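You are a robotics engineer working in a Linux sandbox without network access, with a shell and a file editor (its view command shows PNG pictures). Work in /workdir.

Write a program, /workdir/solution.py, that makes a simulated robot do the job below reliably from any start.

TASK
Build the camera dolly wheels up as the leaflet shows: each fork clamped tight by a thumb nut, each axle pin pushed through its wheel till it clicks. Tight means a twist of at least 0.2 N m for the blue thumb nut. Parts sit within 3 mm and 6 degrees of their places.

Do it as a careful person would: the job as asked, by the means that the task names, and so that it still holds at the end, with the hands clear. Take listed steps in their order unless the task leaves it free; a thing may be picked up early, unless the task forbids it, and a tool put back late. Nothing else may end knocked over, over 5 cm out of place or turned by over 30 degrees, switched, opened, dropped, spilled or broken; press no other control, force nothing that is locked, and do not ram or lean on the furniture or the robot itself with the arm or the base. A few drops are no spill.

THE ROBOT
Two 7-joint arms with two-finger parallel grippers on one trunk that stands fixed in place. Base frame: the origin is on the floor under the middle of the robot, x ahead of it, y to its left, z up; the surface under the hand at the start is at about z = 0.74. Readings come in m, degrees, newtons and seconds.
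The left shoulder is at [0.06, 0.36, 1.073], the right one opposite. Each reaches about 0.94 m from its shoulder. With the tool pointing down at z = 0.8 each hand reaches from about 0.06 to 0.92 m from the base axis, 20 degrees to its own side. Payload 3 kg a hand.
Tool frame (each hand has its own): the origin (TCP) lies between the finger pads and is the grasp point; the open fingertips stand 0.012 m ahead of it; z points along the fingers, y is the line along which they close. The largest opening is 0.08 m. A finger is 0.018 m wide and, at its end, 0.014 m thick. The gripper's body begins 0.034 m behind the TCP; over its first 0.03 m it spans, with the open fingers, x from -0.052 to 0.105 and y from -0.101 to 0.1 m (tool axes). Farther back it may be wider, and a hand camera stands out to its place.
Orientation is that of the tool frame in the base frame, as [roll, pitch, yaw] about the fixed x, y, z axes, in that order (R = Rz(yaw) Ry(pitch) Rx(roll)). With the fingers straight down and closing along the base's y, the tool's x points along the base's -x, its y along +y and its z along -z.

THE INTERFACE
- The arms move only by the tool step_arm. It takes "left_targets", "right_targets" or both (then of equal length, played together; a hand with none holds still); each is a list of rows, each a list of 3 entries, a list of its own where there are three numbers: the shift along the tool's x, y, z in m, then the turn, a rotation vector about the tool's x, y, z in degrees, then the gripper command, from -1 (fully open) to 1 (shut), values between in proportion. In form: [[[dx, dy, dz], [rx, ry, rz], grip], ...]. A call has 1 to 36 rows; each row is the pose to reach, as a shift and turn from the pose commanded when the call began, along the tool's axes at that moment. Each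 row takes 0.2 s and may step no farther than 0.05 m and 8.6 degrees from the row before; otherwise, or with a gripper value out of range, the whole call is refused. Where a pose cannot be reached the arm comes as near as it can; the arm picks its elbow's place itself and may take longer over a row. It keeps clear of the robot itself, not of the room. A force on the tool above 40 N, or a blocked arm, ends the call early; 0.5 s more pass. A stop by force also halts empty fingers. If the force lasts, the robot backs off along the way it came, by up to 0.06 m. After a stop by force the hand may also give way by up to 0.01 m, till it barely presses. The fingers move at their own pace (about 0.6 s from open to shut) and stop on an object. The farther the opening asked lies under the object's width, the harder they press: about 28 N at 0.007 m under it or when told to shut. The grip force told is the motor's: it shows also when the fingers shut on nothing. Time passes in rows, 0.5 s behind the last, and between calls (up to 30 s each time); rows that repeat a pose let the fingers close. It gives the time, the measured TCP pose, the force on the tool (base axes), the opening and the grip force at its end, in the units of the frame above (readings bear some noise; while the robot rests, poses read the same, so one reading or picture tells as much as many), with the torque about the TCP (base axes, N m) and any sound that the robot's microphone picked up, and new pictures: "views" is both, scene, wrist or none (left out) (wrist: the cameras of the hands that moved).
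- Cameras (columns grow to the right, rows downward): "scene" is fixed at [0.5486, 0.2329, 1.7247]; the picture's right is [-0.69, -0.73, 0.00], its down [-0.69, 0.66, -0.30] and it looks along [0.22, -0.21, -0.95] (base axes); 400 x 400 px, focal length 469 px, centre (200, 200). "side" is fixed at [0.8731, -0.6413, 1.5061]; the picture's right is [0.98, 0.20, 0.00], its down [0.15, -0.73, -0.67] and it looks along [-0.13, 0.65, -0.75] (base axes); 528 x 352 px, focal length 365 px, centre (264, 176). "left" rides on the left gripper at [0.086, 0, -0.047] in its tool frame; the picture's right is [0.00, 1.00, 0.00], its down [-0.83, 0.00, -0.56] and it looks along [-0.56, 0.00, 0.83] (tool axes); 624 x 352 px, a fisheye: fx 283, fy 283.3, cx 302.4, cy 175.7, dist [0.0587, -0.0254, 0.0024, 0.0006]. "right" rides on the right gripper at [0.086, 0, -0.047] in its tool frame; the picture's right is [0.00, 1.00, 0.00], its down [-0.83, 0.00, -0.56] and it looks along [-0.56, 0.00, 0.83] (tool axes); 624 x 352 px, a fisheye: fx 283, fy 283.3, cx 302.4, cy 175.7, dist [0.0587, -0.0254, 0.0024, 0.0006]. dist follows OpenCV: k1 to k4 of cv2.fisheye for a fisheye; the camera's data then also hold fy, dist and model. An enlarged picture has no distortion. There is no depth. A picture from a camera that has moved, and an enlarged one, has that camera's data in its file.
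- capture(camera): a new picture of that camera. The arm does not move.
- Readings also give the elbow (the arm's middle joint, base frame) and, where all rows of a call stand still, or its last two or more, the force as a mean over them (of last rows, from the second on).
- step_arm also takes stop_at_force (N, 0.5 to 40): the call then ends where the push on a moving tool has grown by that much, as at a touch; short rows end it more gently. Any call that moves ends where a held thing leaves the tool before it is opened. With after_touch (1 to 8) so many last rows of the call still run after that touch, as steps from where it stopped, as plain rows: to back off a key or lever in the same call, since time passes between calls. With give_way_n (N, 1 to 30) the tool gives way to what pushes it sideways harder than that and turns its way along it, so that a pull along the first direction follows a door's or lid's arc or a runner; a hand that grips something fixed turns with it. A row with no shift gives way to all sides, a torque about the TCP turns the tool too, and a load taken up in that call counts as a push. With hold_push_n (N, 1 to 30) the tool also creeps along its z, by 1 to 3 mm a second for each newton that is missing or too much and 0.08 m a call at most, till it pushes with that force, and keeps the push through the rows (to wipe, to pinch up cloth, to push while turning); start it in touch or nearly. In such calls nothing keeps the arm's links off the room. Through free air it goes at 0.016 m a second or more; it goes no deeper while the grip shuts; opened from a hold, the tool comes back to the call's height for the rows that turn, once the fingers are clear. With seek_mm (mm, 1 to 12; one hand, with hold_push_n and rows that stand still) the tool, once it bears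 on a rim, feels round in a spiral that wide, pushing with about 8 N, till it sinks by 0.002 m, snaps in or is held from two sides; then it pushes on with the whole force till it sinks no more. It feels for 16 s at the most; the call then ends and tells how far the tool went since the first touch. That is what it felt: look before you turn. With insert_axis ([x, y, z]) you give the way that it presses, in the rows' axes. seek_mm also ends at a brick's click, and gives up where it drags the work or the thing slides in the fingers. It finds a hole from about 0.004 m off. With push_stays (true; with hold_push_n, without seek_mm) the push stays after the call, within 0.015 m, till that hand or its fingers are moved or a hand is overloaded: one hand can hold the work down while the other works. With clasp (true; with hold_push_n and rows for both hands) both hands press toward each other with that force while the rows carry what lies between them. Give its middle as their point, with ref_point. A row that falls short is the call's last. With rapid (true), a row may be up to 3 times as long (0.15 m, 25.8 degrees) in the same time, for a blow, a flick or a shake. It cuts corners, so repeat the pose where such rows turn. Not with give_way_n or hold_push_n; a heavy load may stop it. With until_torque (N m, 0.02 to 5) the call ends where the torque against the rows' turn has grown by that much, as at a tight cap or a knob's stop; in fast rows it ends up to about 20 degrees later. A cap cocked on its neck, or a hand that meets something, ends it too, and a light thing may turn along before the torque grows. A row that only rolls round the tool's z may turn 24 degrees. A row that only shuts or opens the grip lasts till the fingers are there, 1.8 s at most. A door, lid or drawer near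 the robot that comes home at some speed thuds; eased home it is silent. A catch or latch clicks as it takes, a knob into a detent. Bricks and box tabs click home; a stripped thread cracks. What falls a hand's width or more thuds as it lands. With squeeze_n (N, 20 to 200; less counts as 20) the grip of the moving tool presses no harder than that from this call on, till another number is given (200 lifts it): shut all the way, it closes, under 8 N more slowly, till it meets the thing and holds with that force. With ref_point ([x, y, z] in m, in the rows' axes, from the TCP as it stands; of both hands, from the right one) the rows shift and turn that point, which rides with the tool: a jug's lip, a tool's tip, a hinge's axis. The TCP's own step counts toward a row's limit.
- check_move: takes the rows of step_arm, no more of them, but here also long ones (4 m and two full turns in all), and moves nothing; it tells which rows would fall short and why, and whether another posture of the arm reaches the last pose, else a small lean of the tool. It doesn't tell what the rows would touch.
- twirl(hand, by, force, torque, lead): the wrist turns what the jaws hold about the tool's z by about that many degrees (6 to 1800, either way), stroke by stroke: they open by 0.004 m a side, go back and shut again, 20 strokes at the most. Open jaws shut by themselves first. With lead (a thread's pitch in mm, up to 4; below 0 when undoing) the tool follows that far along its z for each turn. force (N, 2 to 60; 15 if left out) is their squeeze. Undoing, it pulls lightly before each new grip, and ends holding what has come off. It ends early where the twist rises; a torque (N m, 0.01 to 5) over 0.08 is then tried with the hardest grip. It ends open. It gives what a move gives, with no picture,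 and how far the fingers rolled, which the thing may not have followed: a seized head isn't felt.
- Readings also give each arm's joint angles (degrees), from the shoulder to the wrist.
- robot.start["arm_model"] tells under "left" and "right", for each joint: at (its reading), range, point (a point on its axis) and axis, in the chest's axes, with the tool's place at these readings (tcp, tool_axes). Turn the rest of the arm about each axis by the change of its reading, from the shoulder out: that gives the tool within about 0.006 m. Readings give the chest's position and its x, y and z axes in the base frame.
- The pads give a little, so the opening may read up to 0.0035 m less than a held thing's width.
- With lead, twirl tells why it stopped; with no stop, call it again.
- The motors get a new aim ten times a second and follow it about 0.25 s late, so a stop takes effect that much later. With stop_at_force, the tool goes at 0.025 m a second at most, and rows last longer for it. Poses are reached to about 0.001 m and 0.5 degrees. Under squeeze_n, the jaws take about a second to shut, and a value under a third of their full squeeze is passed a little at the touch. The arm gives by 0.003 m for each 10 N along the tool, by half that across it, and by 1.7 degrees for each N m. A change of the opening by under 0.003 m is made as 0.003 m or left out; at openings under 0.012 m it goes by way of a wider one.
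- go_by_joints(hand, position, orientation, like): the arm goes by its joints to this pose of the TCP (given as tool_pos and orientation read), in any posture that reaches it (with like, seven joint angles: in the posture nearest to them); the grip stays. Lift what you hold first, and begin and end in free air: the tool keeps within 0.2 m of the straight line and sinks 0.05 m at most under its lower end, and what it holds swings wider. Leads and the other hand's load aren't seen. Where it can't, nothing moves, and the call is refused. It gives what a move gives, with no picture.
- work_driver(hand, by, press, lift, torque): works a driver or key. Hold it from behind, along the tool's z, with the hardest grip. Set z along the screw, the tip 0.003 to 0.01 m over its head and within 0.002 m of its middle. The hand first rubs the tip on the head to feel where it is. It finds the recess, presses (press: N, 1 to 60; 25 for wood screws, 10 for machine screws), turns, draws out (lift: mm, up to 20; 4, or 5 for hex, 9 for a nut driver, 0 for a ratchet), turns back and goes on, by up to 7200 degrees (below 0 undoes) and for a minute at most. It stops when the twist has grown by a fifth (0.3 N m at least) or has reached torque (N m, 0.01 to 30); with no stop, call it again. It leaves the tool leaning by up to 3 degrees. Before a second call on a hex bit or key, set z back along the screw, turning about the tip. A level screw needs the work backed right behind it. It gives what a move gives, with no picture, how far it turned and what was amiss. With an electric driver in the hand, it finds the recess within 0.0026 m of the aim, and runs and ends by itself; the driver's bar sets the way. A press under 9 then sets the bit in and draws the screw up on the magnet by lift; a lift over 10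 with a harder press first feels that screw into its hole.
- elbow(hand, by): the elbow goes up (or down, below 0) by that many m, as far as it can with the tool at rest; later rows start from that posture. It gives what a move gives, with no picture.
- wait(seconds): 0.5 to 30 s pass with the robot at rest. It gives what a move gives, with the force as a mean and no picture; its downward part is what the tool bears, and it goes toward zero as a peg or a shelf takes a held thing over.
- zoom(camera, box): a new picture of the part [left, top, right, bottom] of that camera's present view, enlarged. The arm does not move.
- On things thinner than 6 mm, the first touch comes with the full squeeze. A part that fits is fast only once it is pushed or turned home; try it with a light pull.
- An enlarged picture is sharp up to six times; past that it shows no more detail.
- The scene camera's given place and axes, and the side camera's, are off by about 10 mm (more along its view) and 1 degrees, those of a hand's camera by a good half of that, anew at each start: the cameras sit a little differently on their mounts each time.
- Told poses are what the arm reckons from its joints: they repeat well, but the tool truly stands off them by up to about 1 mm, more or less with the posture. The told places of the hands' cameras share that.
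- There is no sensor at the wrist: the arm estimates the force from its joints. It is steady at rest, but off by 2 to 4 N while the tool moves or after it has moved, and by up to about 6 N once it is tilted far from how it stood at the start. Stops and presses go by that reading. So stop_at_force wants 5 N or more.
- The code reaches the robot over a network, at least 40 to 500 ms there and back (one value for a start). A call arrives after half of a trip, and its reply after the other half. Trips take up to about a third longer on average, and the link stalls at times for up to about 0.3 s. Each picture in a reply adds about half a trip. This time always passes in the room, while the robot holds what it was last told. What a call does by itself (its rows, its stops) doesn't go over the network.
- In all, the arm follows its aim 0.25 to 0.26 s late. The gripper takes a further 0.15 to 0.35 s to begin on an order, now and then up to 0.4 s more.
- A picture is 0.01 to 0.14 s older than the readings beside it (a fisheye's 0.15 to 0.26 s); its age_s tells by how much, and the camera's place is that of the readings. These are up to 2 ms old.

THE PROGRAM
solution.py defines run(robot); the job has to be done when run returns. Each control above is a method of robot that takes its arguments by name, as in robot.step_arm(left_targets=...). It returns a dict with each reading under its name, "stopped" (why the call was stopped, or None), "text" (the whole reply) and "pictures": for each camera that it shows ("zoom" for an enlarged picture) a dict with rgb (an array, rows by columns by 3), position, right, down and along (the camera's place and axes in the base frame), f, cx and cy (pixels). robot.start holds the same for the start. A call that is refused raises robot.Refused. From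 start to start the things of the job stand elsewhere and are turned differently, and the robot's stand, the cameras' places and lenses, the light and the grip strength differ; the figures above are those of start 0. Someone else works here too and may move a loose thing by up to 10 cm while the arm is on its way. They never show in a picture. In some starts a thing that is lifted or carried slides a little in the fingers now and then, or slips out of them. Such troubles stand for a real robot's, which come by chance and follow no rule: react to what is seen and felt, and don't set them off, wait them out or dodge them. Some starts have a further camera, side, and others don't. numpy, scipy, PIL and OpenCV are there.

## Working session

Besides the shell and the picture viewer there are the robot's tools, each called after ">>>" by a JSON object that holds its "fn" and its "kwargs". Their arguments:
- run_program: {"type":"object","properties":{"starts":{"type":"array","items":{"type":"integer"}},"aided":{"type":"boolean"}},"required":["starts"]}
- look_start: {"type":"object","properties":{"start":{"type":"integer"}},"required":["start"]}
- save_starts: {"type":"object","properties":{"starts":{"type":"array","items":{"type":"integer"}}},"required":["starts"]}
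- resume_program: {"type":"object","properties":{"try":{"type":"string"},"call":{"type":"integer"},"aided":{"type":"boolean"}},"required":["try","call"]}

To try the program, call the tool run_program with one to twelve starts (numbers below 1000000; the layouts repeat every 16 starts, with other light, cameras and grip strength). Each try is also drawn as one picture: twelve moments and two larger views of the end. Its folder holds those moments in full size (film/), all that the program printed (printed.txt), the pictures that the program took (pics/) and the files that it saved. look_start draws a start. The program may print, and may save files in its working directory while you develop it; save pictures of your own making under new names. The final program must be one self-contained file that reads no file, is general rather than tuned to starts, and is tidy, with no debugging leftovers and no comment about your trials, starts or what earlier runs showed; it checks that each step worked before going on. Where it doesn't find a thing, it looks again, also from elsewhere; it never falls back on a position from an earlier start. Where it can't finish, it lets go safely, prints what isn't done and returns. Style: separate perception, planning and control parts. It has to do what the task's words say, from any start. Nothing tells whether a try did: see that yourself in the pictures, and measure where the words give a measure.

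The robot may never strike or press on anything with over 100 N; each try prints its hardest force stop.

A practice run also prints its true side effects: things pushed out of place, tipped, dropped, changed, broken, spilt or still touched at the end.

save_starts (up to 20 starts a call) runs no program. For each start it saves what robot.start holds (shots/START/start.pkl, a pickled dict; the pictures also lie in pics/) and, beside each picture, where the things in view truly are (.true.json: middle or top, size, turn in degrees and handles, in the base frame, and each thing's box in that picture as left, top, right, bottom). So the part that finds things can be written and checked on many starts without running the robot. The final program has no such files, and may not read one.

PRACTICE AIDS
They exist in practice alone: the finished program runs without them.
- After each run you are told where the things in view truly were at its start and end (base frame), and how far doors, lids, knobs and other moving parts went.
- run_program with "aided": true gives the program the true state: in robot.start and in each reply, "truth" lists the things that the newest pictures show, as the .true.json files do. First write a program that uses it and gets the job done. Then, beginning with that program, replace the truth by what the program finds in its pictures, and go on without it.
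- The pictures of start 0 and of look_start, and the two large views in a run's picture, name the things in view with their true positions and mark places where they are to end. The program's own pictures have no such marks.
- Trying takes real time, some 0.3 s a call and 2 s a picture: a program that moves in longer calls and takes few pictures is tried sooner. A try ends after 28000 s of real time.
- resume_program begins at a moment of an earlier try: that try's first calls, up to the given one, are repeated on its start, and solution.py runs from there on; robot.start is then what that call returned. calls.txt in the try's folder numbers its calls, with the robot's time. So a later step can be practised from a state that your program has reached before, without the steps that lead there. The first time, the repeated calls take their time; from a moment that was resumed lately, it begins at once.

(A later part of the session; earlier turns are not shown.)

>>> {"fn": "resume_program", "kwargs": {"try": "043_start103", "call": 567, "aided": true}}

```text
start 103: the program ran to its end; ended at 1540 s after 179 calls; force stops 0; side effects: none; picture: runs/044_start103/film.png
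truly, at the start (base frame, m): dolly deck middle [0.788, -0.023, 0.75], turned -94.0 degrees; wheel fork middle [0.638, 0.032, 0.761], turned 82.0 degrees; dolly wheel middle [0.924, 0.215, 0.771], turned 158.0 degrees; wheel fork middle [0.626, 0.138, 0.761], turned 107.0 degrees; dolly wheel middle [0.904, 0.169, 0.771], turned 158.0 degrees; wheel fork middle [0.645, -0.09, 0.761], turned -100.0 degrees; dolly wheel middle [0.858, -0.251, 0.771], turned 169.0 degrees; wheel fork middle [0.59, -0.212, 0.761], turned -89.0 degrees; dolly wheel middle [0.85, -0.3, 0.771], turned 169.0 degrees; blue thumb nut middle [0.734, 0.161, 0.748], turned -111.0 degrees; axle pin middle [0.814, 0.239, 0.756], turned -174.0 degrees; blue thumb nut middle [0.635, 0.241, 0.748], turned -52.0 degrees; axle pin middle [0.852, 0.222, 0.756], turned -174.0 degrees; blue thumb nut middle [0.666, -0.2, 0.748], turned -102.0 degrees; axle pin middle [0.745, -0.26, 0.756], turned -161.0 degrees; blue thumb nut middle [0.638, -0.287, 0.748], turned -80.0 degrees
truly, at the end (base frame, m): dolly deck middle [0.703, -0.034, 0.75], turned -96.0 degrees; wheel fork middle [0.651, 0.05, 0.769], turned -96.0 degrees; dolly wheel middle [0.924, 0.215, 0.771], turned 158.0 degrees; wheel fork middle [0.771, 0.038, 0.769], turned -94.0 degrees; dolly wheel middle [0.904, 0.169, 0.771], turned 158.0 degrees; wheel fork middle [0.636, -0.106, 0.769], turned 84.0 degrees; dolly wheel middle [0.858, -0.251, 0.771], turned 169.0 degrees; wheel fork middle [0.756, -0.118, 0.769], turned 83.0 degrees; dolly wheel middle [0.85, -0.3, 0.771], turned 169.0 degrees; blue thumb nut middle [0.768, 0.01, 0.761], turned -74.0 degrees; axle pin middle [0.814, 0.239, 0.756], turned -174.0 degrees; blue thumb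 nut middle [0.649, 0.022, 0.761], turned -87.0 degrees; axle pin middle [0.852, 0.222, 0.756], turned -174.0 degrees; blue thumb nut middle [0.758, -0.09, 0.761], turned -38.0 degrees; axle pin middle [0.745, -0.26, 0.756], turned -161.0 degrees; blue thumb nut middle [0.639, -0.078, 0.761], turned 72.0 degrees
as left [([0.761, -0.088, 0.761], -32.0)] deck [-91.0]
probe 0.14 sq22 turned 4 stop 1 [([0.761, -0.089, 0.761], -32.0)] deck [-91.0]
probe 0.17 sq22 turned 6 stop 1 [([0.761, -0.089, 0.761], -32.0)] deck [-92.0]
probe 0.20 sq22 turned 10 stop 1 [([0.761, -0.089, 0.761], -32.0)] deck [-92.0]
probe 0.23 sq22 turned 8 stop 1 [([0.761, -0.089, 0.761], -32.0)] deck [-92.0]
undo sq22 turned -69 stop 0 [([0.759, -0.089, 0.761], -31.0)] deck [-91.0]
undo sq23 turned -69 stop 0 [([0.759, -0.089, 0.761], -31.0)] deck [-91.0]
undo sq22 turned -69 stop 0 [([0.758, -0.089, 0.761], -31.0)] deck [-91.0]
back sq22 turned 98 stop 0 [([0.758, -0.089, 0.761], -31.0)] deck [-91.0]
back sq22 turned 98 stop 0 [([0.758, -0.089, 0.761], -31.0)] deck [-91.0]
back sq22 turned 98 stop 0 [([0.758, -0.089, 0.761], -32.0)] deck [-91.0]
slow sq22 turned 39 stop 0 [([0.758, -0.089, 0.761], -32.0)] deck [-91.0]
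slow sq22 turned 40 stop 0 [([0.758, -0.089, 0.761], -32.0)] deck [-91.0]
slow sq22 turned 40 stop 0 [([0.758, -0.089, 0.761], -32.0)] deck [-91.0]
rapid sq22 turned -103 stop 0 [([0.757, -0.09, 0.761], -33.0)] deck [-92.0]
rapid sq23 turned -103 stop 0 [([0.757, -0.09, 0.761], -34.0)] deck [-93.0]
rapid sq22 turned -103 stop 0 [([0.757, -0.091, 0.761], -35.0)] deck [-94.0]
rapid sq22 turned -103 stop 0 [([0.757, -0.09, 0.761], -36.0)] deck [-94.0]
rapid sq22 turned -103 stop 0 [([0.757, -0.09, 0.761], -36.0)] deck [-94.0]
rapid sq22 turned -103 stop 0 [([0.758, -0.091, 0.761], -37.0)] deck [-95.0]
rapid sq22 turned -103 stop 0 [([0.757, -0.09, 0.761], -38.0)] deck [-95.0]
rapid sq22 turned -103 stop 0 [([0.758, -0.09, 0.761], -38.0)] deck [-96.0]
```

```bash
cd /workdir && cp dev/sol_042.py solution.py
```

```text
(no output)
```

```bash
cd /workdir && cmp solution.py runs/043_start108/solution.py && cmp solution.py runs/042_start85/solution.py && echo identical && grep -n "^import\|^from" solution.py && cat runs/04[23]_start*/printed.txt | sort | uniq -c && grep -l slipped runs/04[23]_start*/printed.txt | wc -l
```

```text
identical
6:import copy
7:import itertools
8:import re
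9:from collections import deque, namedtuple
10:from contextlib import contextmanager, suppress
11:from functools import partial
13:import cv2
14:import numpy as np
15:from scipy.optimize import least_squares
16:from scipy.spatial.transform import Rotation
      7 Looking again: a fork is no longer where it was.
      4 Looking again: a fork slipped from the fingers.
      7 Looking again: a nut is no longer where it was.
      3 Looking again: a nut slipped from the fingers.
      2 Looking again: a wheel slipped from the fingers.
      1 Looking again: no nut is seen at the far right site.
      2 Looking again: the fingers missed a nut.
      1 The nut at the far right site is as tight as the pads get it; its twist was not felt.
6
```

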